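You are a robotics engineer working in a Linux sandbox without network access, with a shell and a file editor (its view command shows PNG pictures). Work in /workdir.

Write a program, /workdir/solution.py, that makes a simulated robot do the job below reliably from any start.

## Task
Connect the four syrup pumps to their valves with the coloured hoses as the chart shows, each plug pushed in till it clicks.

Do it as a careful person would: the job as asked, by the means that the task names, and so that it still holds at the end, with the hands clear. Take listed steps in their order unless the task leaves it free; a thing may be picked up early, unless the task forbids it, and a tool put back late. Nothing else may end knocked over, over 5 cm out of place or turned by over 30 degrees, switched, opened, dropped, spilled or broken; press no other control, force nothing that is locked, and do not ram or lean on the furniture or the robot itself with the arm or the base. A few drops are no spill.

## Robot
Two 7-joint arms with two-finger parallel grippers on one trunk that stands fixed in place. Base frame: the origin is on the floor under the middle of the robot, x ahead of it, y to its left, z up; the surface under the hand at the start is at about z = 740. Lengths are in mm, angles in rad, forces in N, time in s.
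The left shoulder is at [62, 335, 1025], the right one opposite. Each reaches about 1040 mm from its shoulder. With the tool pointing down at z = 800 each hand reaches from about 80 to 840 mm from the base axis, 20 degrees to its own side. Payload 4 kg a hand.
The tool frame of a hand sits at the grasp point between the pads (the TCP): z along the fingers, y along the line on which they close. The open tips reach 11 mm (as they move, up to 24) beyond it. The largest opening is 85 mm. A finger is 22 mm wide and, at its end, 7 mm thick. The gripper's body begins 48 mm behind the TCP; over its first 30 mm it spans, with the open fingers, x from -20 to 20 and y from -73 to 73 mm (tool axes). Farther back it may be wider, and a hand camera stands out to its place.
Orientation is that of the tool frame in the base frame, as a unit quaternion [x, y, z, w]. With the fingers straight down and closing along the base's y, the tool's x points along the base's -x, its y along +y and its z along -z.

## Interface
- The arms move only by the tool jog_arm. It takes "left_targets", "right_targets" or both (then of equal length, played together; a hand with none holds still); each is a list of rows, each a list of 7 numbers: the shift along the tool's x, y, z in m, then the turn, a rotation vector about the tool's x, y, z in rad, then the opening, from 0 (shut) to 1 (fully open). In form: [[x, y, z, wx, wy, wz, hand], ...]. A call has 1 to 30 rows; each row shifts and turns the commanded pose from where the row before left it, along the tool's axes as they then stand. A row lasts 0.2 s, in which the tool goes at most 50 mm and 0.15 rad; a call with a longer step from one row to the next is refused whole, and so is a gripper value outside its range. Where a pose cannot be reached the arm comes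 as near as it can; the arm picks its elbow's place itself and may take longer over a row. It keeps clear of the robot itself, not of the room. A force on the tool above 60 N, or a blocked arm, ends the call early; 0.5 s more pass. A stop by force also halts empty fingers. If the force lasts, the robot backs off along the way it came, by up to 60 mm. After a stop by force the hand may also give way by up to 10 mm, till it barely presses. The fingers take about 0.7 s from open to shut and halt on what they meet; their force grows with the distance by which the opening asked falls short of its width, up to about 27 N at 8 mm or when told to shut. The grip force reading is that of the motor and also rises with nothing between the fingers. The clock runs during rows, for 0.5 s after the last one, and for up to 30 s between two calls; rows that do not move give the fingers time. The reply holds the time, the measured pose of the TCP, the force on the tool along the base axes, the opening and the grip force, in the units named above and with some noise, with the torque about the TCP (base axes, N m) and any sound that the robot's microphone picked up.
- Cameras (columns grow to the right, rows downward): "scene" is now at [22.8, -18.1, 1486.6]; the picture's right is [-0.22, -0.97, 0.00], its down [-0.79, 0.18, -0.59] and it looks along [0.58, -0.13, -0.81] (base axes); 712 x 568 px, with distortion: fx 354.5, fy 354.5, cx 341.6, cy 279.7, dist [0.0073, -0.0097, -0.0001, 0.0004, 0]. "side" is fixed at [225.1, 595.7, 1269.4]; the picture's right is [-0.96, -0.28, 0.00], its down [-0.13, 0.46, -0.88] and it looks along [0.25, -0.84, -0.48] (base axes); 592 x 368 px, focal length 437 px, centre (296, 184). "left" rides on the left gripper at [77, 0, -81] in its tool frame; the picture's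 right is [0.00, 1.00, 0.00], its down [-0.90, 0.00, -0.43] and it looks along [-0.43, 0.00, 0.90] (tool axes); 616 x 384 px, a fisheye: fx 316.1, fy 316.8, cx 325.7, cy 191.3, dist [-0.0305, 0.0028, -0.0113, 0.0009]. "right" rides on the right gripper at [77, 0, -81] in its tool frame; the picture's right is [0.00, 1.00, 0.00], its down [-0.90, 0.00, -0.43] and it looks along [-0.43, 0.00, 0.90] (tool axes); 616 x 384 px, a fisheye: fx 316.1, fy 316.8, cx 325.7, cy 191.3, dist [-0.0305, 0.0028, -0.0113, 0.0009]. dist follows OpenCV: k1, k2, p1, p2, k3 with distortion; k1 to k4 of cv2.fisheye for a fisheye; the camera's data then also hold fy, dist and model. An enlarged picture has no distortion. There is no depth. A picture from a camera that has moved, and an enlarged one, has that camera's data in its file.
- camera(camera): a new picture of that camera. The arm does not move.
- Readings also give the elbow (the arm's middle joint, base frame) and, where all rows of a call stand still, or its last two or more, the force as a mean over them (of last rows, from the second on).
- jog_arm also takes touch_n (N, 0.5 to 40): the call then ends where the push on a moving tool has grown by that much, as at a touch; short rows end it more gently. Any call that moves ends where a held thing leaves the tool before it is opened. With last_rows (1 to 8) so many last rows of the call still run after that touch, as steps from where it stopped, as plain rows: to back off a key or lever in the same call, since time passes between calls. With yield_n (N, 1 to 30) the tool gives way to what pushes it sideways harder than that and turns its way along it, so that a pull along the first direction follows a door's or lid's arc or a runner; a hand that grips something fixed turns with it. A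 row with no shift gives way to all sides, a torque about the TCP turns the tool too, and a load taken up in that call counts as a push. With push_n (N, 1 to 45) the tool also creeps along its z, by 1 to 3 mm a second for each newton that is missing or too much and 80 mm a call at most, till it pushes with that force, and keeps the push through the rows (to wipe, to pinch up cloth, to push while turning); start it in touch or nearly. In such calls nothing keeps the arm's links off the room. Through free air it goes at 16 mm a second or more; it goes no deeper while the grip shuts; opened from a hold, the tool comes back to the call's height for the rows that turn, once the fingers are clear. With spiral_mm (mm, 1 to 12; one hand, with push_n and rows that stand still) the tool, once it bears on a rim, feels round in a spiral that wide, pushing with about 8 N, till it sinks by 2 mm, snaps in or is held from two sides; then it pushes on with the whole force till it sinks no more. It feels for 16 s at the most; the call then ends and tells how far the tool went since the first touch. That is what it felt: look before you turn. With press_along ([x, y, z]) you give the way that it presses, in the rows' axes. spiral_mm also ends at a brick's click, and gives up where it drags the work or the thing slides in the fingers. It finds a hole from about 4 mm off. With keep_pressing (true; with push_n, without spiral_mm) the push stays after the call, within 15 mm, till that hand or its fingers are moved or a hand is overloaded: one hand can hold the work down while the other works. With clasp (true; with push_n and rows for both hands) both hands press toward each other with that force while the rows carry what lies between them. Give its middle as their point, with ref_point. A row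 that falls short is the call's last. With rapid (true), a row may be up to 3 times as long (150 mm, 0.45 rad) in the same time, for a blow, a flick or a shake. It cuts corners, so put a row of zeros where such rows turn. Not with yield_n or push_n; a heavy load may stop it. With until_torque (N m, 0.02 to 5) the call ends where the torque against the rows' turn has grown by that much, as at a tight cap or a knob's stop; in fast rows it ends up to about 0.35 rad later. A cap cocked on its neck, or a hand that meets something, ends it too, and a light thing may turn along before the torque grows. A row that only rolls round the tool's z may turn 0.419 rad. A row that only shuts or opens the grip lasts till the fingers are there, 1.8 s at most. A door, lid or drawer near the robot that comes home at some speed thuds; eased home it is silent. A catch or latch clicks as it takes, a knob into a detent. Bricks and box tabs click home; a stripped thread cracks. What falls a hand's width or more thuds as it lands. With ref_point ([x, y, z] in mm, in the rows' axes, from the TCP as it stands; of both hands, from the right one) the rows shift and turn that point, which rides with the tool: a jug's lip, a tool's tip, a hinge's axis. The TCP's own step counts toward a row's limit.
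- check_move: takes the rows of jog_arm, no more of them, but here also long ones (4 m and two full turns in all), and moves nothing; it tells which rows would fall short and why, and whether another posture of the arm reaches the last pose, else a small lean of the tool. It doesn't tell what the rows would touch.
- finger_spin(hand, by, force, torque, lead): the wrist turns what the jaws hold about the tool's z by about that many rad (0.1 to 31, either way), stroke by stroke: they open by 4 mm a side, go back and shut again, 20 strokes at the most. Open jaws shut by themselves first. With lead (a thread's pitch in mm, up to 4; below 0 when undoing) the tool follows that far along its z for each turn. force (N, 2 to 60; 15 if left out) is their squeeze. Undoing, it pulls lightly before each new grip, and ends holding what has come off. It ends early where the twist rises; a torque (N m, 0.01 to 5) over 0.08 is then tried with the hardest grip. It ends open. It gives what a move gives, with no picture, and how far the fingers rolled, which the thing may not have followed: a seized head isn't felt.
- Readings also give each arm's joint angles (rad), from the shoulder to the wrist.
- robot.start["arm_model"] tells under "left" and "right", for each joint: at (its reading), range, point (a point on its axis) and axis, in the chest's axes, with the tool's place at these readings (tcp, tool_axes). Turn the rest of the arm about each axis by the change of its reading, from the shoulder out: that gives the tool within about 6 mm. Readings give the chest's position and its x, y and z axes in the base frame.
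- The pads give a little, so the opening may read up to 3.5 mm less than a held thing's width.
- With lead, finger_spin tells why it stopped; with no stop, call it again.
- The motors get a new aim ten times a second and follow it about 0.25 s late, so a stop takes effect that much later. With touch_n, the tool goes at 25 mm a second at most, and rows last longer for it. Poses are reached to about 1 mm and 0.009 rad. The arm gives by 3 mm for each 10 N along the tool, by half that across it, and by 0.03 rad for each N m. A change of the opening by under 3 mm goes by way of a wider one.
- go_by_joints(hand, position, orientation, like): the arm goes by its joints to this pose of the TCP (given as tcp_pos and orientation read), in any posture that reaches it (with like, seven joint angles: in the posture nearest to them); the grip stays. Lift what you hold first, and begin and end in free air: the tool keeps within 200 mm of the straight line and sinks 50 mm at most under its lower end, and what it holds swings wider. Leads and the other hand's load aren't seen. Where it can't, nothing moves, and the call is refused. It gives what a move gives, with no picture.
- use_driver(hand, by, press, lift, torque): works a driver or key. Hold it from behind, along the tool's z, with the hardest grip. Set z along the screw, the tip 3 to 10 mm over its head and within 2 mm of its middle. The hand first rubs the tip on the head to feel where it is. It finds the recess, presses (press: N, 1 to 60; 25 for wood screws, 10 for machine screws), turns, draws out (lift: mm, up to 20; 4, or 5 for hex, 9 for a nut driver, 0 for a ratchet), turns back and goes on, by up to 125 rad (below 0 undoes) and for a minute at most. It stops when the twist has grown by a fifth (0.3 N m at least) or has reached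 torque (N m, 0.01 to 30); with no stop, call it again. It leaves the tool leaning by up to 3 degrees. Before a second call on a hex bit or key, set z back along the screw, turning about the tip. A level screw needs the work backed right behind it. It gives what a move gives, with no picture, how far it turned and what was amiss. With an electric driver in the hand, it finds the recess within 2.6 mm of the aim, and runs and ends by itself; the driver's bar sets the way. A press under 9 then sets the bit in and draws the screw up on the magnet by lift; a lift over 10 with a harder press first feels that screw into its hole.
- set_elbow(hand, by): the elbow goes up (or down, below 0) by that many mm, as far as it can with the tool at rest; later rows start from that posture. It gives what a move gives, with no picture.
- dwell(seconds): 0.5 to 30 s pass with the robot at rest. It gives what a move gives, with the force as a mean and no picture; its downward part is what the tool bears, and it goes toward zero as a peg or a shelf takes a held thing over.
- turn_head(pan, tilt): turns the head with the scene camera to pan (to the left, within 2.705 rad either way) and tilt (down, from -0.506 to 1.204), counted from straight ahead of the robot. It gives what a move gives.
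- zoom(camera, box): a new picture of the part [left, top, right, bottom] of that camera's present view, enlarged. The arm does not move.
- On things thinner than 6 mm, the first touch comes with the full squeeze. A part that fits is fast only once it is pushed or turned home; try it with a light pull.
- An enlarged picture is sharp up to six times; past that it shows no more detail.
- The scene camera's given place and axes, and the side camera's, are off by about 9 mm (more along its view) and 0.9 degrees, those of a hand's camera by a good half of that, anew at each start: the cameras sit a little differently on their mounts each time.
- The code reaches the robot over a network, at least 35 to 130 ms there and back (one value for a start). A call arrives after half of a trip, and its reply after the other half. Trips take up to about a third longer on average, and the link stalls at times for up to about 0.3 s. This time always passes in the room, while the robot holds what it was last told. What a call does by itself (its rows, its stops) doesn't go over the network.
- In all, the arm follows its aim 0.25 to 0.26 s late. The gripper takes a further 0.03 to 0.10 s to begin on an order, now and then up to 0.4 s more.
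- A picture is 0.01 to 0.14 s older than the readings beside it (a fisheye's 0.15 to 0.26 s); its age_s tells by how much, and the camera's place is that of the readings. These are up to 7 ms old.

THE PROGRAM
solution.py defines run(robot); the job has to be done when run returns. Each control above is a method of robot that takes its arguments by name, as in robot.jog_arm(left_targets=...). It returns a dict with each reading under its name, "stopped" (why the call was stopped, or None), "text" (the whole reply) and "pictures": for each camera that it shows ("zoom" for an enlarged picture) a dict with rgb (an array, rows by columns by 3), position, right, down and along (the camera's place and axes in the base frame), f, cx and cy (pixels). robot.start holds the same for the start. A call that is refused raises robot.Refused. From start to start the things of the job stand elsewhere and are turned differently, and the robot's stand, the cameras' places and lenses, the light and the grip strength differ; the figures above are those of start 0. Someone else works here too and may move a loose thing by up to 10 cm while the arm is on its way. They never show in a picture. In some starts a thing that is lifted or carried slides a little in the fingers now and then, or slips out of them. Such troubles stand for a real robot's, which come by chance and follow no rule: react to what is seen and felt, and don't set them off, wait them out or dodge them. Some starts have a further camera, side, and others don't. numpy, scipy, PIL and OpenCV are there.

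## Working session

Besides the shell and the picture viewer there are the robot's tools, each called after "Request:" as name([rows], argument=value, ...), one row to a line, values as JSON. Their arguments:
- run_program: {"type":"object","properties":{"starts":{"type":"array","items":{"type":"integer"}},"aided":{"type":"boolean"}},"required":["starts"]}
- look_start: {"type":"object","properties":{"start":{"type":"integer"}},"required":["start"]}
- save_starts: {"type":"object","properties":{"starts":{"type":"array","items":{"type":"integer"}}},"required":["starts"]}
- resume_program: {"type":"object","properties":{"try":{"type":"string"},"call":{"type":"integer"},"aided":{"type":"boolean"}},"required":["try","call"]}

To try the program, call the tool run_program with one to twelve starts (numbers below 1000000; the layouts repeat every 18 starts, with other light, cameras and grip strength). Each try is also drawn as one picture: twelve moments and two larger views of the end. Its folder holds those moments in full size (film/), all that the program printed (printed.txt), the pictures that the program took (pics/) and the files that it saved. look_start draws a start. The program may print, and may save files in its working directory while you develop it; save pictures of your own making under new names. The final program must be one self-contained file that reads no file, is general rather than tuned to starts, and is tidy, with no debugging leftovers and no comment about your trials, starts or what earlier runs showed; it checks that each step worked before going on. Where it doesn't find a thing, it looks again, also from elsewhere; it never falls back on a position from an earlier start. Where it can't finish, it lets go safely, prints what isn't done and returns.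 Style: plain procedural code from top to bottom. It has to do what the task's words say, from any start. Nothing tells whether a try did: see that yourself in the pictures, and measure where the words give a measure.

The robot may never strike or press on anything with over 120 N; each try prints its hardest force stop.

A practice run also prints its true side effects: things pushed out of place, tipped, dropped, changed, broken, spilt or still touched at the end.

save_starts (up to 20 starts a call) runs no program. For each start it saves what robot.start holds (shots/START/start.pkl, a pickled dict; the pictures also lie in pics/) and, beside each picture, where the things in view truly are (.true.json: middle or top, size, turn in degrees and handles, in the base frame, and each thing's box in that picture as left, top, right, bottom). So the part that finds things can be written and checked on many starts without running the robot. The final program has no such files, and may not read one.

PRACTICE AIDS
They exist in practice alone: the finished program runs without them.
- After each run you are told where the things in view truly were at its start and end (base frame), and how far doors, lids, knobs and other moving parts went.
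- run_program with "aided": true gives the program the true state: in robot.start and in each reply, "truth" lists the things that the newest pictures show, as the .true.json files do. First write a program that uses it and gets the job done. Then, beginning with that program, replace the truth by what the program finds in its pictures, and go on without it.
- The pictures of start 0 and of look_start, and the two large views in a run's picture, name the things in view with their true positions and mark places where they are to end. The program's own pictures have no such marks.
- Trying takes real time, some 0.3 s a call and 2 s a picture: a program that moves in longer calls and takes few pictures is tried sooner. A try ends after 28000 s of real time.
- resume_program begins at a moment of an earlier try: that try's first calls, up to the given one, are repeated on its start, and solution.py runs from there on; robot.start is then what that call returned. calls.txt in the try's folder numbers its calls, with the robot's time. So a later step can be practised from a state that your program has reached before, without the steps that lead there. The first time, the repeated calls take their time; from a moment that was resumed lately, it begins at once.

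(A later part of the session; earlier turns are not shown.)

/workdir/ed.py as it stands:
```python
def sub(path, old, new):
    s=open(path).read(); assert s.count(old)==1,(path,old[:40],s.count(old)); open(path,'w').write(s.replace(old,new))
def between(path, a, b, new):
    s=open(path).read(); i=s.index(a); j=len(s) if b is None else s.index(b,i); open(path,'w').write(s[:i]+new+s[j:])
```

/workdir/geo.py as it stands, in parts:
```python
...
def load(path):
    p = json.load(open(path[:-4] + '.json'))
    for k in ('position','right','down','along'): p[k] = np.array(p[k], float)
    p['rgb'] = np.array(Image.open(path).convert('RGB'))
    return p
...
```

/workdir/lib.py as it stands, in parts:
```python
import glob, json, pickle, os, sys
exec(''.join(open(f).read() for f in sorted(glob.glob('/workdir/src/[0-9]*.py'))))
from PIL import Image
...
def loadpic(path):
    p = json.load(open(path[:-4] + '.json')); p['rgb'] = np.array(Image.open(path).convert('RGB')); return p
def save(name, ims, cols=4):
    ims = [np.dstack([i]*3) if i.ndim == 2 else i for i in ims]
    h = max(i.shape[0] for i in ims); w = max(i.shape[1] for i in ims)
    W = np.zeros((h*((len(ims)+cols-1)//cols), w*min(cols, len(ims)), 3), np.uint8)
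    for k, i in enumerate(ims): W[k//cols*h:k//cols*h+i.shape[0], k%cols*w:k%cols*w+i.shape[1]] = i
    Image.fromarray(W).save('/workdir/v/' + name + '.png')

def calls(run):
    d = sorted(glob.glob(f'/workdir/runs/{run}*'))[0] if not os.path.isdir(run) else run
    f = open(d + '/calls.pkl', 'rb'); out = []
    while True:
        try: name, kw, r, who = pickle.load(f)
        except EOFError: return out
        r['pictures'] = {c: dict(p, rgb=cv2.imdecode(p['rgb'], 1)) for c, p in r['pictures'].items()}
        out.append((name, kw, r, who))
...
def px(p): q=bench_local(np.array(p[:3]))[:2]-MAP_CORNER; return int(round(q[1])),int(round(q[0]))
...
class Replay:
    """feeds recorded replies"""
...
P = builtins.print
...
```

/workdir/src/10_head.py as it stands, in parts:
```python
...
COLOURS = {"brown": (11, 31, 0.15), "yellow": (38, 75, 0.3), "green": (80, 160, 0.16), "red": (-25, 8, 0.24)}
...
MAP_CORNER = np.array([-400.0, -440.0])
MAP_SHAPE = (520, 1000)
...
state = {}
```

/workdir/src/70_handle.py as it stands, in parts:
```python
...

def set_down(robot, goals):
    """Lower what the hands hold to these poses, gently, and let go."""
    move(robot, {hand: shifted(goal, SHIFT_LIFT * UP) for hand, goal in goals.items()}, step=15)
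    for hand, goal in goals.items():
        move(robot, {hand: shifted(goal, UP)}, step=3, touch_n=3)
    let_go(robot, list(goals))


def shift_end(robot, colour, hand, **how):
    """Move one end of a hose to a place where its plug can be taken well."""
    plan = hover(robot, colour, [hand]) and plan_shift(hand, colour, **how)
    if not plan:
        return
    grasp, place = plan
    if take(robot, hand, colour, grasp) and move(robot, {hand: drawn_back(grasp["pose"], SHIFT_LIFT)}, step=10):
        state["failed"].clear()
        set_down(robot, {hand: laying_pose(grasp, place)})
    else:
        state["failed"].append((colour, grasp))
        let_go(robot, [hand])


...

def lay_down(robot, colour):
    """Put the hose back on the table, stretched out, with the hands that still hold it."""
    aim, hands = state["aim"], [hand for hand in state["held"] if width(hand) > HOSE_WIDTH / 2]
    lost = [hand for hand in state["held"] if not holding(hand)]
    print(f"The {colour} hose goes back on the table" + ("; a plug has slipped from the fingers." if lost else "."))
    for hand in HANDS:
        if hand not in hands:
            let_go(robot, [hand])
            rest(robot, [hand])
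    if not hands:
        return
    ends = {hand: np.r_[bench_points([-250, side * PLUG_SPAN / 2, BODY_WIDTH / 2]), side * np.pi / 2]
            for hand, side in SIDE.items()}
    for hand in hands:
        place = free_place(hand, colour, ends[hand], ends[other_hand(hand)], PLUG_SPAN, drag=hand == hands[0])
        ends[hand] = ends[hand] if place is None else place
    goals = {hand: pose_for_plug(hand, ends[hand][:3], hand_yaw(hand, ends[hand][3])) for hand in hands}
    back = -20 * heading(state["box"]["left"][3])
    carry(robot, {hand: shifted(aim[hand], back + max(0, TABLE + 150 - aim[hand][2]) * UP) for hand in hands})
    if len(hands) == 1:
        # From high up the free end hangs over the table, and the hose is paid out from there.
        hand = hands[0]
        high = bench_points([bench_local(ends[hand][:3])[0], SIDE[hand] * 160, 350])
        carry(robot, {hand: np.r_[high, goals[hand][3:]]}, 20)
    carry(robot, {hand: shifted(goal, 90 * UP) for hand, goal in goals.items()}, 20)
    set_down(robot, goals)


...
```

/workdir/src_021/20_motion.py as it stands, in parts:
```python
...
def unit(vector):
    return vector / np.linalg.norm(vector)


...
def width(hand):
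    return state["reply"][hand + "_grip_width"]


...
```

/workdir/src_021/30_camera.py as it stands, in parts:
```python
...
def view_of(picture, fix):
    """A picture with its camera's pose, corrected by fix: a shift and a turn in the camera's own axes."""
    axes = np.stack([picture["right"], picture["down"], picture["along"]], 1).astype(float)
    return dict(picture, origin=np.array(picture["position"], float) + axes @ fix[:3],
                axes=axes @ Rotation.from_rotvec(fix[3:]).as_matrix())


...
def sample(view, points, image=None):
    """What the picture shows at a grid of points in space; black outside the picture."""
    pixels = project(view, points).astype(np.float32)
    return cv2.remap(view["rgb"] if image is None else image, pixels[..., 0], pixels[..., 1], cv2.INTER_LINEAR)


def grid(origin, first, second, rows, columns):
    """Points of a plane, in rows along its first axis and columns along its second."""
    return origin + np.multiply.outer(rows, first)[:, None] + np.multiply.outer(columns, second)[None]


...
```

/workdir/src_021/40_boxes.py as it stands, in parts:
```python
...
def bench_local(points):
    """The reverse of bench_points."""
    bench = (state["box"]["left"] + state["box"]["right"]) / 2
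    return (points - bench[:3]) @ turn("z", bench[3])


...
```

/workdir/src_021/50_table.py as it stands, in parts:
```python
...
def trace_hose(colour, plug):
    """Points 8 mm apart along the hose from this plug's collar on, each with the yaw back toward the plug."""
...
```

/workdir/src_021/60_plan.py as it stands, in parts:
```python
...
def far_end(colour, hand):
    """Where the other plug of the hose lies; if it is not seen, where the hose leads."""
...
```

View /workdir/runs/021_start410/film.png

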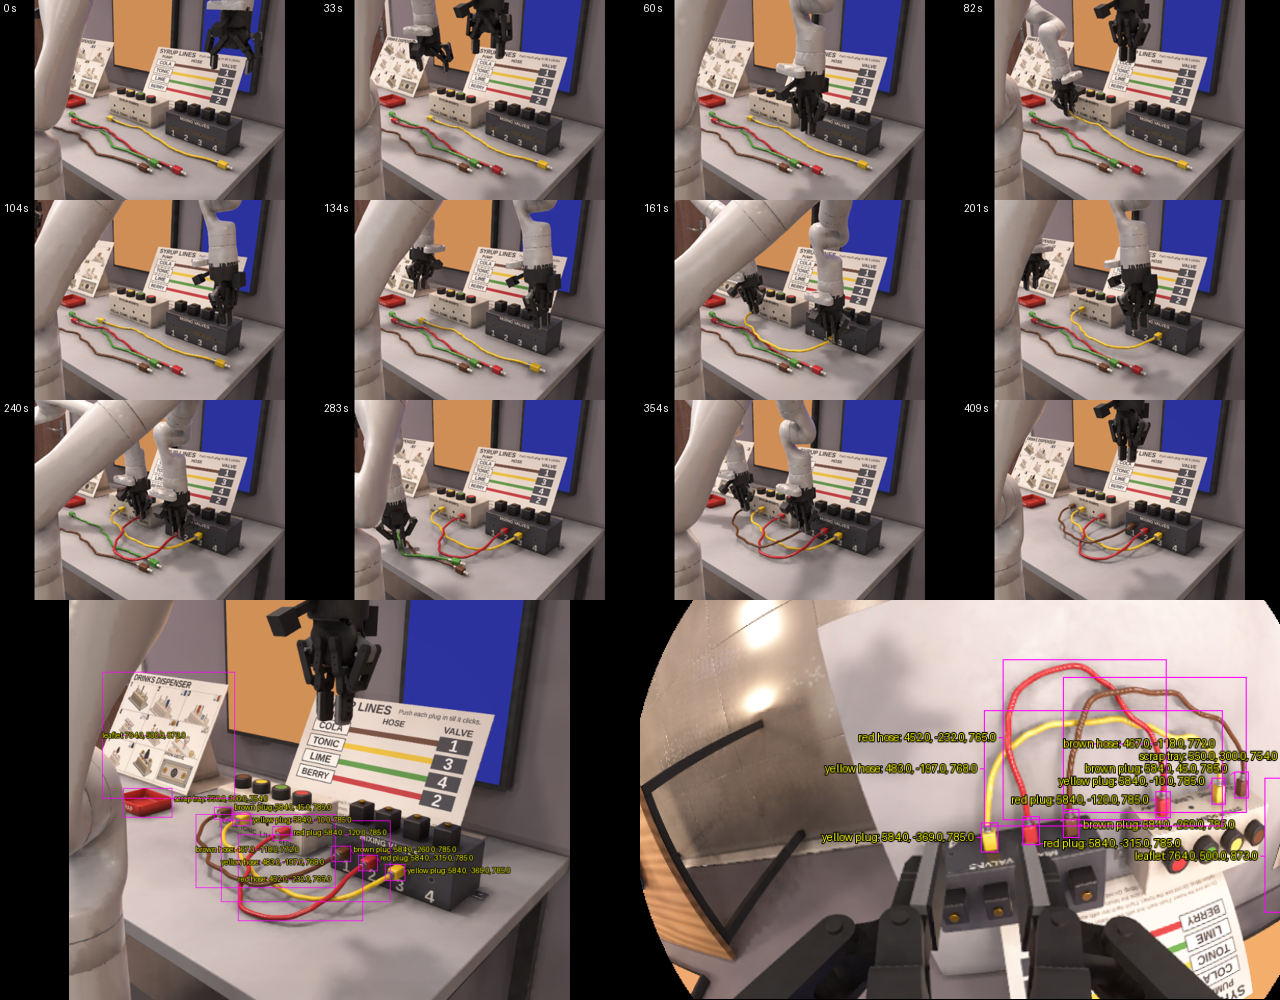

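```bash
cd /workdir && cat t34.py; python3 - <<'EOF'
exec(open('lib.py').read())
import glob
fs=sorted(glob.glob('runs/021_start410/pics/*zoom.png'))
P([(int(f.split('/')[-1][:3]),np.round(loadpic(f)['position']).astype(int).tolist()) for f in fs if int(f.split('/')[-1][:3])>38])
EOF
```

```text
from lib import *
import re
ims=[]
for spec in sys.argv[1:]:
    run,a,b=(spec.split(':')+['0','99'])[:3]
    D=harvested(run,'plan'); sh={}; n=0
    for l in open(f'runs/{run}/log.txt'):
        m=re.match(r'(\d+) ',l)
        if m: n=int(m[1])
        if l.startswith('>> shift'): sh[n]=[np.array(x.split(),float) for x in re.findall(r'\[(.*?)\]',l)[:2]]
    for k,d in list(enumerate(D))[int(a):int(b)]:
        state.update(d['state']); im=draw()
        for c,pl in state['plugs'].items():
            for h,p in pl.items(): cv2.line(im,px(p),px(p[:3]+30*heading(p[3])),(0,0,255),2)
        for h in HANDS:
            cv2.polylines(im,[np.array([px(box_points(state['box'][h],[x,y,0])) for x,y in((0,-115),(0,115),(100,115),(100,-115))])],True,(0,0,0),2)
        for n,(p,q) in sh.items():
            if d['n']<n<(D[k+1]['n'] if k+1<len(D) else 1e9): cv2.arrowedLine(im,px(p),px(q),(0,0,0),3,tipLength=0.2)
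        im=cv2.resize(im[30:430,50:920][::-1,::-1],None,fx=0.345,fy=0.345,interpolation=cv2.INTER_AREA).copy()
        cv2.putText(im,f"{run[9:]}:{k} {d['n']} {list(state['setbacks'].values())}",(2,134),0,0.42,(0,0,0),1); ims.append(im)
save('s',ims,5)
[(40, [326, 0, 1219]), (41, [324, -374, 1220]), (44, [535, -68, 968]), (47, [508, -61, 901]), (62, [384, 58, 1200]), (63, [382, -435, 1199]), (66, [532, -388, 967]), (69, [515, -397, 902]), (83, [286, -42, 1251]), (84, [283, -333, 1249]), (87, [507, -61, 968]), (88, [500, -388, 966]), (91, [506, -81, 890]), (96, [506, -74, 835]), (99, [499, -374, 890]), (104, [498, -383, 835]), (110, [447, -7, 870]), (119, [447, -369, 873]), (133, [325, -4, 1219]), (134, [324, -373, 1220]), (136, [426, 16, 968]), (137, [423, -314, 967]), (141, [424, -5, 889]), (145, [426, 3, 834]), (149, [417, -298, 889]), (153, [418, -308, 835]), (159, [450, -117, 867]), (168, [448, -314, 872]), (181, [324, 0, 1220]), (182, [327, -374, 1220]), (185, [415, -242, 968]), (199, [385, 57, 1200]), (200, [380, -434, 1201]), (202, [343, -204, 968]), (217, [286, -44, 1248]), (218, [284, -334, 1251]), (220, [347, 96, 967]), (221, [329, -236, 969]), (224, [345, 72, 889]), (229, [347, 81, 834]), (232, [328, -218, 888]), (236, [332, -228, 835]), (242, [449, 48, 868]), (250, [447, -259, 874]), (266, [325, 2, 1219]), (267, [326, -375, 1222]), (270, [383, 61, 1197]), (271, [382, -434, 1200]), (273, [281, -40, 1250]), (274, [281, -332, 1250]), (276, [324, -3, 1219]), (277, [325, -374, 1219]), (279, [384, 59, 1199]), (280, [383, -434, 1200]), (282, [283, -44, 1250]), (283, [283, -335, 1248])]
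```

```bash
cd /workdir && cat > t54.py <<'EOF'
exec(open('lib.py').read())
import glob,sys
run=sys.argv[1]; ims=[]
for n in map(int,sys.argv[2:]):
    g=grid(np.array([0,0,745.]),[1,0,0],[0,1,0],np.arange(640,140,-1.5),np.arange(420,-600,-1.5))
    a=sample(view_of(loadpic(f'runs/{run}/pics/{n:03d}_zoom.png'),np.zeros(6)),g); b=sample(view_of(loadpic(f'runs/{run}/pics/{n+1:03d}_zoom.png'),np.zeros(6)),g)
    im=np.where(a.max(2,keepdims=True)>0,a,b).copy()
    for x in (200,300,400,500): cv2.putText(im,f'-{x}',(0,int((640-x)/1.5)+4),0,.4,(0,0,255),1)
    for y in range(-500,500,100): cv2.putText(im,f'|{y}',(int((420-y)/1.5)-2,328),0,.4,(0,0,255),1)
    cv2.putText(im,str(n),(40,20),0,.6,(255,0,255),2); ims.append(im)
save('s',ims,2)
EOF
python3 t54.py 021_start410 40 133 181 199 217 266
```

```text
(no output)
```

View /workdir/v/s.png

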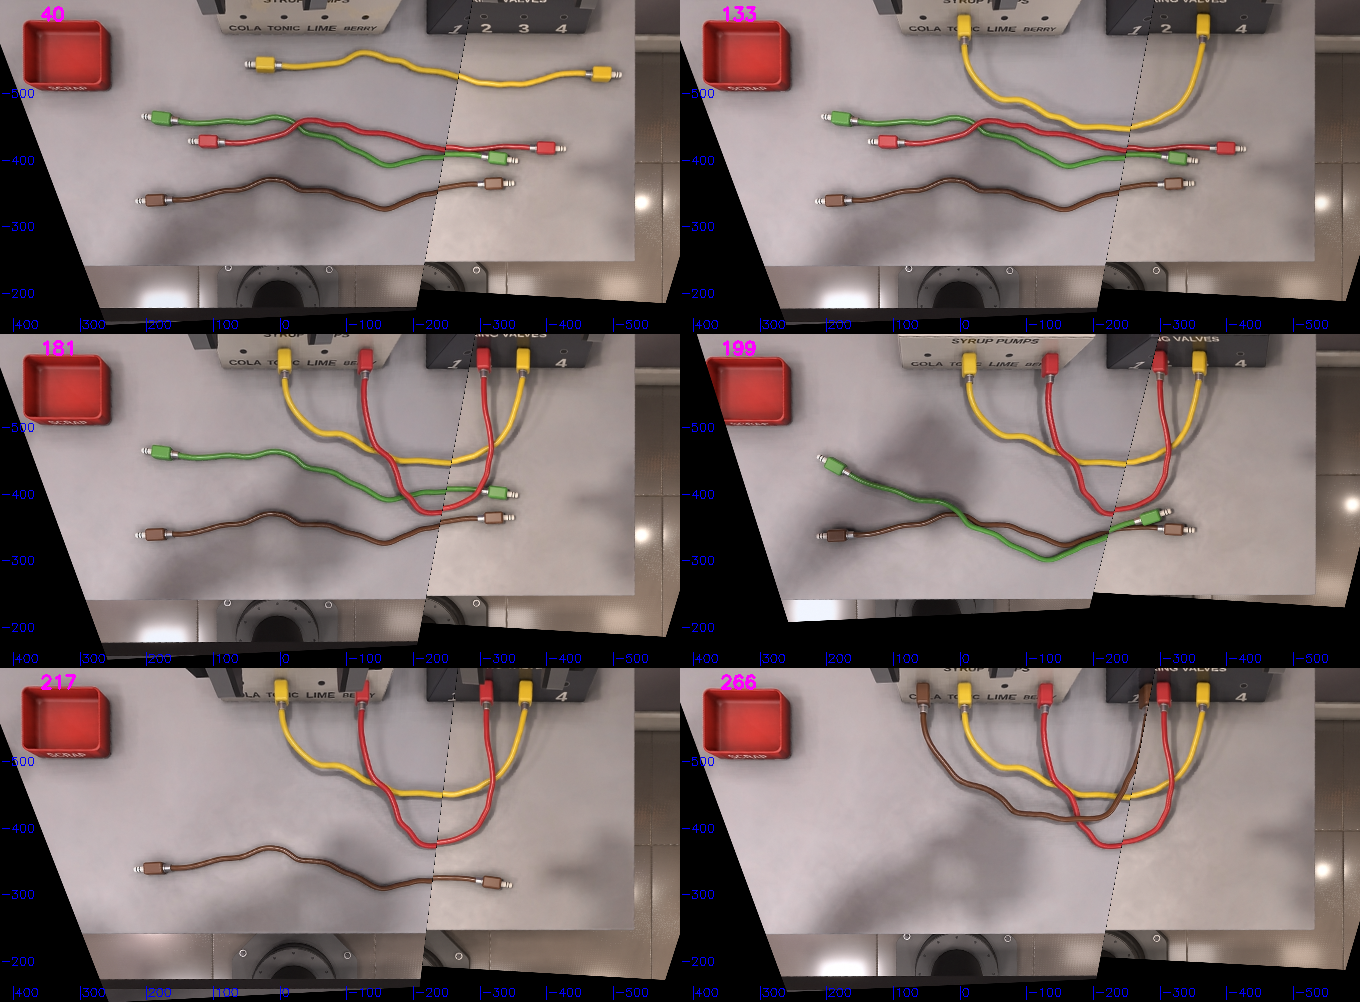

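```bash
cd /workdir && cat > harvest2.py <<'EOF'
import sys, copy, builtins, glob, pickle
run_name = sys.argv[1]
exec(open('lib.py').read().replace('/workdir/src/', '/workdir/src_%s/' % run_name[:3]))
cs = calls(run_name); rp = Replay(cs, len(cs) - 1); out = []
def snap():
    s = copy.deepcopy({k: v for k, v in state.items() if k not in ('reply', 'lens', 'map')}); s['map'] = {c: np.packbits(m) for c, m in state['map'].items()}; return s
_ns = next_step
def next_step():
    s = snap(); r = _ns(); out.append(dict(kind='plan', n=rp.n, state=s, step=r)); return r
_ps = plan_shift
def plan_shift(hand, colour, **how):
    r = _ps(hand, colour, **how)
    if sys._getframe(1).f_code.co_name == 'shift_end': out.append(dict(kind='shift', n=rp.n, state=snap(), hand=hand, colour=colour, how=how, plan=copy.deepcopy(r)))
    return r
_sd = set_down
def set_down(robot, goals):
    out.append(dict(kind='set_down', n=rp.n, goals=copy.deepcopy(goals), who=sys._getframe(1).f_code.co_name)); return _sd(robot, goals)
_ld = lay_down
def lay_down(robot, colour):
    out.append(dict(kind='lay_down', n=rp.n, colour=colour, hands=[h for h in state['held'] if width(h) > 4])); return _ld(robot, colour)
_bo = bring_over
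def bring_over(robot, colour):
    out.append(dict(kind='bring', n=rp.n, colour=colour)); return _bo(robot, colour)
def print(*a): pass
try: run(rp)
except (Stop, AssertionError) as e: builtins.print(run_name, 'stopped', e)
pickle.dump(out, open(f'data/ev_{run_name}.pkl', 'wb'))
EOF
time (ls runs | grep -E '^0(14|15|16|17|20)_' | xargs -P 2 -n1 python3 harvest2.py) 2>&1 | tail
```

```text
Still running in the background as job /tmp/bash_jobs.1000/8b1f07f2f109 (pid 6971).
```

```bash
cd /workdir && cat /tmp/bash_jobs.1000/8b1f07f2f109/stdout; cat >> lib.py <<'EOF'
def events(run):
    out = pickle.load(open(f'/workdir/data/ev_{run}.pkl', 'rb'))
    for d in out:
        if 'state' in d: d['state']['map'] = {c: np.unpackbits(m).reshape(MAP_SHAPE) for c, m in d['state']['map'].items()}
    return out
RUNS = sorted(os.path.basename(f)[3:-4] for f in glob.glob('/workdir/data/ev_*.pkl'))
EOF
cat > t55.py <<'EOF'
from lib import *
tot={}
def extent(m):
    lab,n=ndimage.label(m); keep=[k for k in range(1,n+1) if (lab==k).sum()>250]
    c=np.argwhere(np.isin(lab,keep))+MAP_CORNER
    c=c[(c[:,0]>-350)&(c[:,0]<0)&(c[:,1]<380)] if len(c) else c
    return (c[:,0].min(),c[:,1].min()) if len(c) else (0,0)
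for r in RUNS:
    last={}; act=[]
    for d in events(r):
        if d['kind']=='plan':
            now={c:extent(d['state']['map'][c]) for c in COLOURS if c not in d['state']['connected']}
            a=' '.join(act) or 'none'
            for c,(x,y) in now.items():
                if (x<-318 and x<last.get(c,(0,0))[0]-8) or (y<-325 and y<last.get(c,(0,0))[1]-8): P(r,d['n'],c,last.get(c),'->',(x,y),a)
            key=' '.join(x.split(':')[0] for x in act); tot[key]=tot.get(key,0)+1
            last=now; act=[]
        elif d['kind']=='shift' and d['plan']: act.append(('body' if d['plan'][0]['size']>10 else 'hose')+('-drag' if d['how'].get('drag') else '')+':'+d['colour']+d['hand'][0])
        elif d['kind']=='lay_down': act.append(f"lay{len(d['hands'])}:"+d['colour'])
        elif d['kind']=='bring': act.append('bring:'+d['colour'])
P(tot)
EOF
python3 t55.py | sed 's/np.float64//g'
```

```text
014_start12 30 brown None -> ((-316.0), (-420.0)) none
014_start13 29 brown None -> ((-198.0), (-418.0)) none
014_start13 29 green None -> ((-323.0), (-143.0)) none
014_start14 30 brown None -> ((-264.0), (-414.0)) none
014_start14 47 brown ((-264.0), (-414.0)) -> ((-265.0), (-440.0)) body:yellowl
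014_start14 138 brown ((-268.0), (-414.0)) -> ((-315.0), (-440.0)) hose:greenr
014_start14 138 green ((-284.0), (-130.0)) -> ((-326.0), (-90.0)) hose:greenr
014_start14 212 brown ((-314.0), (-370.0)) -> ((-274.0), (-385.0)) hose:greenr
014_start14 224 brown ((-274.0), (-385.0)) -> ((-275.0), (-440.0)) hose:greenr
014_start15 29 brown None -> ((-225.0), (-386.0)) none
014_start15 45 brown ((-225.0), (-386.0)) -> ((-225.0), (-440.0)) hose:redl
014_start15 79 brown ((-225.0), (-398.0)) -> ((-225.0), (-410.0)) body:redr
014_start15 163 brown ((-225.0), (-410.0)) -> ((-225.0), (-426.0)) bring:green
014_start16 30 brown None -> ((-234.0), (-417.0)) none
014_start16 80 brown ((-233.0), (-288.0)) -> ((-233.0), (-373.0)) bring:yellow lay1:yellow
014_start16 122 brown ((-233.0), (-373.0)) -> ((-233.0), (-440.0)) bring:yellow
014_start17 29 brown None -> ((-253.0), (-384.0)) none
014_start17 29 green None -> ((-332.0), (-151.0)) none
014_start17 46 brown ((-253.0), (-384.0)) -> ((-254.0), (-440.0)) body:yellowl
014_start22 29 brown None -> ((-236.0), (-411.0)) none
014_start22 46 brown ((-236.0), (-411.0)) -> ((-236.0), (-440.0)) body:yellowl
014_start23 29 brown None -> ((-288.0), (-440.0)) none
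014_start23 62 brown ((-288.0), (-193.0)) -> ((-287.0), (-400.0)) hose:redl
014_start23 79 brown ((-287.0), (-400.0)) -> ((-288.0), (-440.0)) body:greenl
014_start23 145 brown ((-287.0), (-400.0)) -> ((-287.0), (-421.0)) bring:yellow lay1:yellow
014_start23 162 brown ((-287.0), (-421.0)) -> ((-288.0), (-440.0)) body:redl
014_start23 195 brown ((-249.0), (-398.0)) -> ((-249.0), (-424.0)) body:yellowl
014_start23 212 brown ((-249.0), (-424.0)) -> ((-249.0), (-440.0)) body:yellowr
014_start23 568 yellow ((-283.0), (-321.0)) -> ((-337.0), (-307.0)) hose:yellowl
014_start25 30 brown None -> ((-253.0), (-384.0)) none
014_start26 30 brown None -> ((-217.0), (-387.0)) none
014_start26 105 brown ((-217.0), (-270.0)) -> ((-217.0), (-440.0)) body:redl
014_start26 169 brown ((-213.0), (-269.0)) -> ((-213.0), (-385.0)) bring:red
014_start27 30 green None -> ((-323.0), (-320.0)) none
014_start27 243 red ((-307.0), (-307.0)) -> ((-347.0), (-291.0)) hose:redl
015_start12 29 brown None -> ((-317.0), (-418.0)) none
015_start18 29 brown None -> ((-203.0), (-412.0)) none
015_start18 130 brown ((-204.0), (-165.0)) -> ((-203.0), (-391.0)) bring:red
015_start18 180 brown ((-224.0), (-202.0)) -> ((-234.0), (-373.0)) bring:brown lay1:brown
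015_start23 29 brown None -> ((-290.0), (-440.0)) none
015_start23 137 brown ((-289.0), (-431.0)) -> ((-290.0), (-440.0)) body:redr
015_start25 72 brown ((-255.0), (-215.0)) -> ((-255.0), (-383.0)) bring:red
015_start25 150 brown ((-254.0), (-215.0)) -> ((-256.0), (-384.0)) bring:yellow
015_start31 29 brown None -> ((-193.0), (-415.0)) none
015_start31 29 green None -> ((-322.0), (-143.0)) none
015_start31 46 brown ((-193.0), (-415.0)) -> ((-193.0), (-440.0)) body:yellowr
015_start32 55 brown ((-262.0), (-151.0)) -> ((-262.0), (-372.0)) body:yellowl
015_start32 68 brown ((-262.0), (-372.0)) -> ((-262.0), (-388.0)) body:yellowl
015_start32 84 yellow ((-81.0), (-314.0)) -> ((-291.0), (-376.0)) hose:yellowl
015_start32 100 brown ((-275.0), (-152.0)) -> ((-187.0), (-373.0)) hose:brownr
015_start32 117 brown ((-187.0), (-373.0)) -> ((-196.0), (-407.0)) body:brownl
015_start32 151 brown ((-247.0), (-132.0)) -> ((-279.0), (-374.0)) body-drag:brownl
015_start32 151 yellow ((-270.0), (-359.0)) -> ((-260.0), (-406.0)) body-drag:brownl
015_start32 156 brown ((-279.0), (-374.0)) -> ((-280.0), (-389.0)) none
015_start33 29 brown None -> ((-225.0), (-384.0)) none
015_start33 45 brown ((-225.0), (-384.0)) -> ((-224.0), (-440.0)) hose:redl
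015_start33 79 brown ((-224.0), (-370.0)) -> ((-217.0), (-387.0)) body-drag:redr
015_start33 95 red ((-136.0), (-316.0)) -> ((-341.0), (-275.0)) hose:redl
015_start33 137 brown ((-220.0), (-175.0)) -> ((-204.0), (-408.0)) bring:red
015_start41 62 brown ((-287.0), (-194.0)) -> ((-285.0), (-440.0)) hose:redl
015_start41 180 red ((-208.0), (-222.0)) -> ((-219.0), (-328.0)) bring:red lay1:red
015_start42 29 brown None -> ((-194.0), (-417.0)) none
015_start43 73 brown ((-253.0), (-215.0)) -> ((-253.0), (-384.0)) bring:red
015_start43 90 brown ((-253.0), (-384.0)) -> ((-252.0), (-438.0)) body:yellowl
015_start45 29 brown None -> ((-168.0), (-415.0)) none
015_start45 29 green None -> ((-324.0), (-320.0)) none
015_start45 61 brown ((-219.0), (-164.0)) -> ((-194.0), (-372.0)) hose:brownr
016_start32 34 brown None -> ((-262.0), (-387.0)) none
016_start32 135 brown ((-262.0), (-146.0)) -> ((-262.0), (-388.0)) bring:red
016_start32 170 brown ((-263.0), (-147.0)) -> ((-324.0), (-371.0)) hose:greenr
016_start32 170 green ((-280.0), (-125.0)) -> ((-327.0), (-84.0)) hose:greenr
016_start32 187 brown ((-324.0), (-371.0)) -> ((-329.0), (-388.0)) body-drag:greenl
016_start46 34 brown None -> ((-244.0), (-392.0)) none
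016_start46 34 green None -> ((-328.0), (-149.0)) none
016_start46 78 brown ((-244.0), (-392.0)) -> ((-244.0), (-420.0)) bring:yellow
016_start47 36 green None -> ((-322.0), (-142.0)) none
016_start49 34 brown None -> ((-194.0), (-414.0)) none
016_start49 34 green None -> ((-319.0), (-143.0)) none
016_start49 51 brown ((-194.0), (-414.0)) -> ((-194.0), (-440.0)) body:yellowr
016_start50 68 brown ((-259.0), (-148.0)) -> ((-260.0), (-375.0)) body:yellowr
016_start50 109 brown ((-260.0), (-375.0)) -> ((-261.0), (-390.0)) bring:yellow
016_start50 186 brown ((-261.0), (-149.0)) -> ((-298.0), (-374.0)) hose:greenr
016_start50 186 green ((-281.0), (-123.0)) -> ((-341.0), (-113.0)) hose:greenr
016_start50 203 brown ((-298.0), (-374.0)) -> ((-300.0), (-390.0)) body:greenl
016_start50 252 brown ((-311.0), (-134.0)) -> ((-312.0), (-418.0)) body-drag:greenl
016_start50 289 brown ((-317.0), (-167.0)) -> ((-313.0), (-374.0)) body:brownr
016_start51 34 brown None -> ((-225.0), (-388.0)) none
016_start52 34 brown None -> ((-231.0), (-415.0)) none
016_start52 51 brown ((-231.0), (-415.0)) -> ((-231.0), (-440.0)) body:yellowr
016_start52 133 brown ((-231.0), (-384.0)) -> ((-231.0), (-408.0)) bring:red
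016_start53 34 brown None -> ((-252.0), (-386.0)) none
016_start53 34 green None -> ((-329.0), (-152.0)) none
016_start53 68 brown ((-252.0), (-246.0)) -> ((-252.0), (-370.0)) body:yellowr
016_start53 109 brown ((-252.0), (-370.0)) -> ((-253.0), (-416.0)) bring:yellow
016_start55 34 brown None -> ((-250.0), (-410.0)) none
016_start55 67 brown ((-251.0), (-165.0)) -> ((-250.0), (-375.0)) body:yellowl
016_start55 111 brown ((-250.0), (-375.0)) -> ((-250.0), (-422.0)) bring:yellow
016_start55 185 brown ((-250.0), (-416.0)) -> ((-269.0), (-428.0)) bring:brown lay1:brown
016_start56 34 brown None -> ((-259.0), (-383.0)) none
016_start56 51 brown ((-259.0), (-383.0)) -> ((-260.0), (-438.0)) body:yellowl
016_start56 120 brown ((-259.0), (-382.0)) -> ((-260.0), (-436.0)) hose:yellowr
016_start56 176 brown ((-259.0), (-408.0)) -> ((-261.0), (-440.0)) body:redr
016_start56 217 yellow ((-272.0), (-276.0)) -> ((-344.0), (-309.0)) bring:red
016_start56 318 brown ((-260.0), (-165.0)) -> ((-259.0), (-380.0)) bring:green
016_start59 34 brown None -> ((-287.0), (-423.0)) none
016_start59 67 brown ((-288.0), (-196.0)) -> ((-287.0), (-403.0)) hose:redl
016_start59 168 brown ((-288.0), (-197.0)) -> ((-287.0), (-393.0)) bring:red
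016_start59 226 brown ((-288.0), (-196.0)) -> ((-287.0), (-397.0)) bring:green
017_start302 185 brown ((-266.0), (-150.0)) -> ((-319.0), (-107.0)) hose:greenr
017_start302 185 green ((-284.0), (-125.0)) -> ((-327.0), (-84.0)) hose:greenr
017_start308 34 brown None -> ((-262.0), (-412.0)) none
017_start308 51 brown ((-262.0), (-412.0)) -> ((-264.0), (-440.0)) body:yellowl
017_start308 157 brown ((-262.0), (-411.0)) -> ((-263.0), (-440.0)) body:greenl
017_start309 34 brown None -> ((-170.0), (-417.0)) none
017_start309 50 brown ((-170.0), (-417.0)) -> ((-208.0), (-440.0)) hose:brownr
017_start309 108 brown ((-258.0), (-397.0)) -> ((-260.0), (-415.0)) bring:yellow
017_start311 34 brown None -> ((-290.0), (-387.0)) none
017_start311 48 brown ((-290.0), (-387.0)) -> ((-291.0), (-440.0)) body:yellowr
017_start311 79 brown ((-291.0), (-194.0)) -> ((-291.0), (-370.0)) none
017_start311 84 brown ((-291.0), (-370.0)) -> ((-291.0), (-387.0)) none
017_start311 125 brown ((-291.0), (-387.0)) -> ((-290.0), (-414.0)) bring:yellow
017_start311 159 brown ((-290.0), (-372.0)) -> ((-291.0), (-413.0)) body-drag:redr
017_start311 193 brown ((-291.0), (-194.0)) -> ((-290.0), (-372.0)) body-drag:redr
017_start311 209 brown ((-290.0), (-372.0)) -> ((-291.0), (-388.0)) hose:redl
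017_start311 209 red ((-311.0), (-324.0)) -> ((-341.0), (-223.0)) hose:redl
017_start311 226 brown ((-291.0), (-388.0)) -> ((-291.0), (-440.0)) body-drag:redr
017_start311 325 brown ((-291.0), (-194.0)) -> ((-291.0), (-388.0)) bring:red
017_start312 34 brown None -> ((-196.0), (-414.0)) none
017_start312 54 brown ((-196.0), (-414.0)) -> ((-219.0), (-440.0)) body:brownl
017_start312 149 red ((-108.0), (-203.0)) -> ((-321.0), (-133.0)) body-drag:redl
017_start313 34 brown None -> ((-252.0), (-416.0)) none
017_start313 83 brown ((-252.0), (-216.0)) -> ((-252.0), (-374.0)) bring:red lay1:red
017_start313 116 brown ((-252.0), (-374.0)) -> ((-253.0), (-414.0)) bring:red lay1:red
017_start313 150 brown ((-253.0), (-215.0)) -> ((-253.0), (-373.0)) body-drag:yellowl
017_start313 167 brown ((-253.0), (-373.0)) -> ((-253.0), (-418.0)) body:yellowr
017_start313 251 brown ((-253.0), (-389.0)) -> ((-253.0), (-417.0)) bring:red
020_start308 34 brown None -> ((-261.0), (-384.0)) none
020_start308 77 brown ((-261.0), (-384.0)) -> ((-261.0), (-424.0)) bring:red
020_start308 94 brown ((-261.0), (-424.0)) -> ((-262.0), (-440.0)) body:yellowl
020_start308 154 brown ((-261.0), (-414.0)) -> ((-262.0), (-440.0)) body:greenl
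020_start312 34 brown None -> ((-193.0), (-388.0)) none
020_start368 34 brown None -> ((-218.0), (-391.0)) none
020_start368 95 brown ((-218.0), (-272.0)) -> ((-218.0), (-392.0)) bring:yellow
020_start369 34 brown None -> ((-156.0), (-413.0)) none
020_start369 34 green None -> ((-323.0), (-320.0)) none
020_start369 51 brown ((-156.0), (-413.0)) -> ((-194.0), (-422.0)) body:brownr
020_start369 146 brown ((-276.0), (-373.0)) -> ((-276.0), (-389.0)) bring:yellow lay2:yellow
020_start369 209 brown ((-275.0), (-257.0)) -> ((-277.0), (-389.0)) bring:red
{'': 57, 'bring': 138, 'body': 117, 'bring lay1': 17, 'hose': 49, 'bring lay2': 4, 'body-drag': 21, 'hose-drag': 1}
```

```bash
cd /workdir && cat > t56.py <<'EOF'
from lib import *
cases=[]
for r in RUNS:
    E=events(r)
    for i,d in enumerate(E):
        if d['kind']=='shift' and d['plan'] and i+2<len(E) and E[i+1]['kind']=='set_down':
            nxt=next(e for e in E[i:] if e['kind']=='plan')
            cases.append(dict(run=r,n=d['n'],before=d['state'],after=nxt['state'],hand=d['hand'],colour=d['colour'],how=d['how'],grasp=d['plan'][0],place=d['plan'][1],goal=E[i+1]['goals'][d['hand']]))
for c in cases:
    for k in('before','after'): c[k]=dict(c[k],map={q:np.packbits(m) for q,m in c[k]['map'].items()})
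pickle.dump(cases,open('data/shifts.pkl','wb')); P(len(cases))
EOF
python3 t56.py; cat >> lib.py <<'EOF'
def shifts():
    cases = pickle.load(open('/workdir/data/shifts.pkl', 'rb'))
    for c in cases:
        for k in ('before', 'after'): c[k]['map'] = {q: np.unpackbits(m).reshape(MAP_SHAPE) for q, m in c[k]['map'].items()}
    return cases
EOF
cat > t57.py <<'EOF'
from lib import *
kind=sys.argv[1]; a,b=int(sys.argv[2]),int(sys.argv[3])
C=[c for c in shifts() if (c['grasp']['size']<10)==(kind=='hose')]
ims=[]
for c in C[a:b]:
    state.update(c['before']); im=np.full(MAP_SHAPE+(3,),235,np.uint8)
    for q,m in state['map'].items(): im[m>0]=(185,185,185)
    im[state['map'][c['colour']]>0]=(0,0,255); im[c['after']['map'][c['colour']]>0]=(255,0,0)
    im[:int(-345-MAP_CORNER[0])]=150; im[:,:int(-340-MAP_CORNER[1])]=150
    cv2.arrowedLine(im,px(c['grasp']['pose']),px(c['goal']),(0,0,0),3,tipLength=0.2); cv2.circle(im,px(c['place']),7,(0,160,0),-1)
    im=cv2.resize(im[30:430,70:900][::-1,::-1],None,fx=0.36,fy=0.36,interpolation=cv2.INTER_AREA).copy()
    cv2.putText(im,f"{c['run'][1:3]}_{c['run'][9:]}:{c['n']} {c['colour']} {c['hand'][0]} {'drag' if c['how'].get('drag') else ''}",(2,10),0,0.4,(0,0,0),1); im[:,-1]=0; ims.append(im)
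save('s',ims,5); P(len(C))
EOF
python3 t57.py hose 0 50
```

```text
178
49
```

View /workdir/v/s.png

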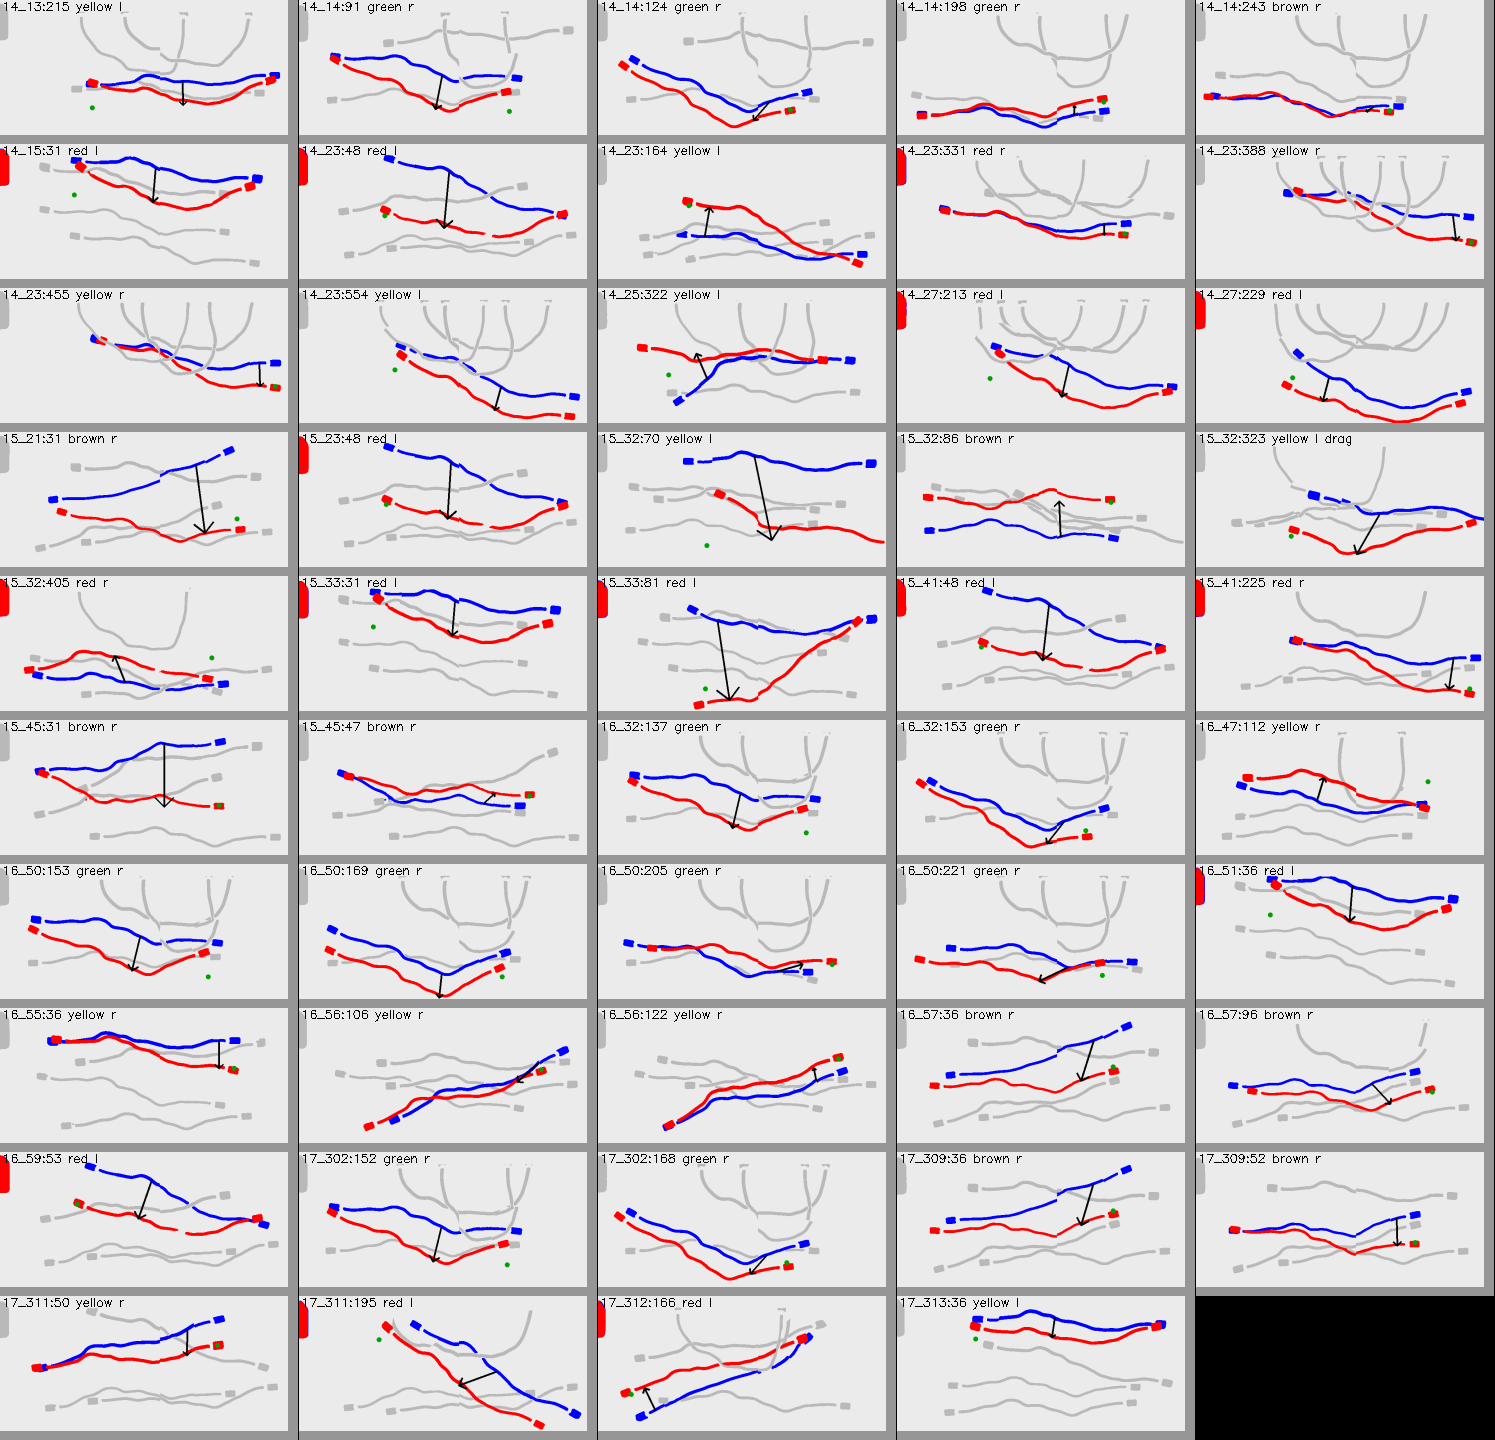

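```bash
cd /workdir && cat > t58.py <<'EOF'
from lib import *
def cells(m,plugs):
    lab,n=ndimage.label(m); keep=[k for k in range(1,n+1) if (lab==k).sum()>100]
    c=np.argwhere(np.isin(lab,keep))+MAP_CORNER
    return c[(c[:,0]>-350)&(c[:,0]<0)&(c[:,1]<440)&(c[:,1]>-345)][::7]
data=[]
for c in shifts():
    state.update(c['before']); col=c['colour']
    if len(state['plugs'][col])<2: continue
    plug=c['grasp']['plug']; anchor=far_end(col,c['hand'])
    A=cells(state['map'][col],0); B=cells(c['after']['map'][col],0)
    tr=bench_local(np.vstack([np.vstack([p[:3],trace_hose(col,p)[:,:3]]) for p in state['plugs'][col].values()]))[:,:2]
    g=bench_local(c['grasp']['pose'][:3])[:2]; D=bench_local(c['goal'][:3])[:2]-g; u=unit((bench_local(plug[:3])-bench_local(anchor))[:2])
    data.append((c['grasp']['size']<10,A,B,g,D,u,c['run']+':'+str(c['n']),tr,bench_local(plug[:3])[:2],c['after']['plugs'].get(col,{}).get(c['hand'])))
P('trace vs map front', np.percentile([d[7][:,0].min()-4-d[1][:,0].min() for d in data],[0,2,10,50,90,98,100]))
for hose in (True,False):
  for a,b in ((1,500),(1.2,450),(1.3,400),(1.5,300),(1.5,400),(9,500)):
    res=[];ry=[]
    for h,A,B,g,D,u,name,tr,_,_ in data:
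        if h!=hose: continue
        w=np.clip(a-np.linalg.norm(tr-g,axis=1)/b,0,1)[:,None]; al=(D@u)*u
        Q=tr+al+w*(D-al)
        res.append((B[:,0].min()+4-Q[:,0].min(),name,Q[:,0].min())); ry.append(B[:,1].min()+13-Q[:,1].min())
    P('hose' if hose else 'body',a,b,np.percentile([r[0] for r in res],[0,3,10,50,90,100]),'y',np.percentile(ry,[0,3,50,97]),[(r[1],round(r[2])) for r in sorted(res)[:2]])
P('plug follow: d, lateral asked, share')
o=[]
for h,A,B,g,D,u,name,tr,p,q in data:
    if h and q is not None:
        lat=D-(D@u)*u
        if np.linalg.norm(lat)>35: o.append((int(np.linalg.norm(p-g)),round(float((bench_local(q[:3])[:2]-p)@lat/(lat@lat)),1)))
P(sorted(o))
EOF
python3 t58.py
```

```text
trace vs map front [-1.   -0.81 -0.24  1.96  7.99 10.03 11.29]
hose 1 500 [-42.12 -36.46 -20.7    2.4   10.9   48.8 ] y [-19.6   -9.39   3.06  47.17] [('014_start23:164', -268), ('016_start47:112', -186)]
hose 1.2 450 [-50.39 -42.73 -13.57   8.9   31.83  39.6 ] y [-10.67  -5.65   2.62  45.87] [('014_start23:164', -260), ('016_start47:112', -176)]
hose 1.3 400 [-50.43 -44.32  -8.26   9.49  35.06  46.84] y [-9.8  -5.62  2.61 45.97] [('016_start47:112', -173), ('014_start23:164', -261)]
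hose 1.5 300 [-51.36 -35.83  -6.63   9.71  36.31  55.99] y [-9.8  -5.62  2.64 47.43] [('016_start47:112', -172), ('015_start32:405', -227)]
hose 1.5 400 [-64.79 -53.46  -6.93  10.34  51.32  74.52] y [-9.8  -7.7   0.98 43.67] [('014_start23:164', -245), ('016_start47:112', -167)]
hose 9 500 [-100.1   -53.46   -9.39   10.52   72.61   99.13] y [-21.1  -20.16   0.84  38.13] [('014_start23:164', -210), ('016_start47:112', -167)]
body 1 500 [-31.51 -11.97  -9.3   -3.43  11.97  92.27] y [-25.47  -8.19  -0.07  13.26] [('016_start51:69', -96), ('015_start33:64', -105)]
body 1.2 450 [-37.03 -13.57  -9.03   0.73  24.69 105.79] y [-25.3   -9.06   0.01  12.47] [('016_start51:69', -91), ('015_start33:64', -96)]
body 1.3 400 [-37.03 -14.16  -9.09   0.73  30.13 106.38] y [-25.36  -8.82   0.02  12.5 ] [('016_start51:69', -91), ('015_start33:64', -96)]
body 1.5 300 [-37.03 -14.44  -8.92   0.73  31.62  97.31] y [-25.55  -8.36   0.03  13.3 ] [('016_start51:69', -91), ('015_start33:64', -96)]
body 1.5 400 [-37.03 -21.09 -11.62   5.98  38.7  128.37] y [-24.99 -11.04  -0.12  11.78] [('016_start51:69', -91), ('015_start33:64', -96)]
body 9 500 [-65.1  -35.91 -15.76  15.48  72.04 168.49] y [-44.2  -14.2   -0.82   7.34] [('014_start14:226', -187), ('016_start50:254', -249)]
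plug follow: d, lateral asked, share
[(40, 1.7), (41, 0.3), (41, 0.4), (42, 1.8), (49, 0.4), (57, 0.6), (57, 1.7), (73, -1.2), (74, 1.5), (89, 0.1), (97, 0.5), (97, 0.5), (97, 0.8), (97, 1.4), (105, 1.3), (105, 1.7), (105, 1.8), (113, 1.8), (121, -0.1), (144, 0.6), (152, 1.0), (167, 0.7), (174, 0.7), (174, 0.7), (174, 0.7), (176, 1.3), (180, 0.6), (183, 1.3), (204, 0.9), (205, 0.2), (205, 0.8), (206, 0.9), (211, 1.3), (212, 0.8), (219, 0.8), (219, 0.8), (220, 0.8), (251, -0.8), (256, 0.3), (270, -0.5), (288, -1.1), (299, -0.1)]
```

```bash
cd /workdir && python3 - <<'EOF'
from ed import *
s=open('t58.py').read()
s=s.replace("c['after']['plugs'].get(col,{}).get(c['hand'])))","None if c['hand'] not in c['after']['plugs'].get(col,{}) else bench_local(c['after']['plugs'][col][c['hand']][:3])))").replace("bench_local(q[:3])[:2]-p","q[:2]-p").replace("for hose in (True,False):","for hose in ():")
open('t58.py','w').write(s)
EOF
python3 t58.py; python3 t57.py body 0 60
```

```text
trace vs map front [-1.   -0.81 -0.24  1.96  7.99 10.03 11.29]
plug follow: d, lateral asked, share
[(40, 1.1), (41, 1.0), (41, 1.1), (42, 1.1), (49, 1.0), (57, 1.1), (57, 1.2), (73, 1.1), (74, 1.2), (89, 1.0), (97, 1.1), (97, 1.1), (97, 1.2), (97, 2.2), (105, 1.0), (105, 1.2), (105, 1.4), (113, 1.2), (121, 0.9), (144, 1.1), (152, 1.0), (167, 0.9), (174, 0.9), (174, 0.9), (174, 1.0), (176, 0.2), (180, 0.4), (183, 0.7), (204, 0.4), (205, 0.2), (205, 0.3), (206, 0.4), (211, 0.4), (212, 0.3), (219, 0.2), (219, 0.2), (220, 0.1), (251, -0.0), (256, 0.5), (270, 0.2), (288, -0.1), (299, 0.4)]
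129
```

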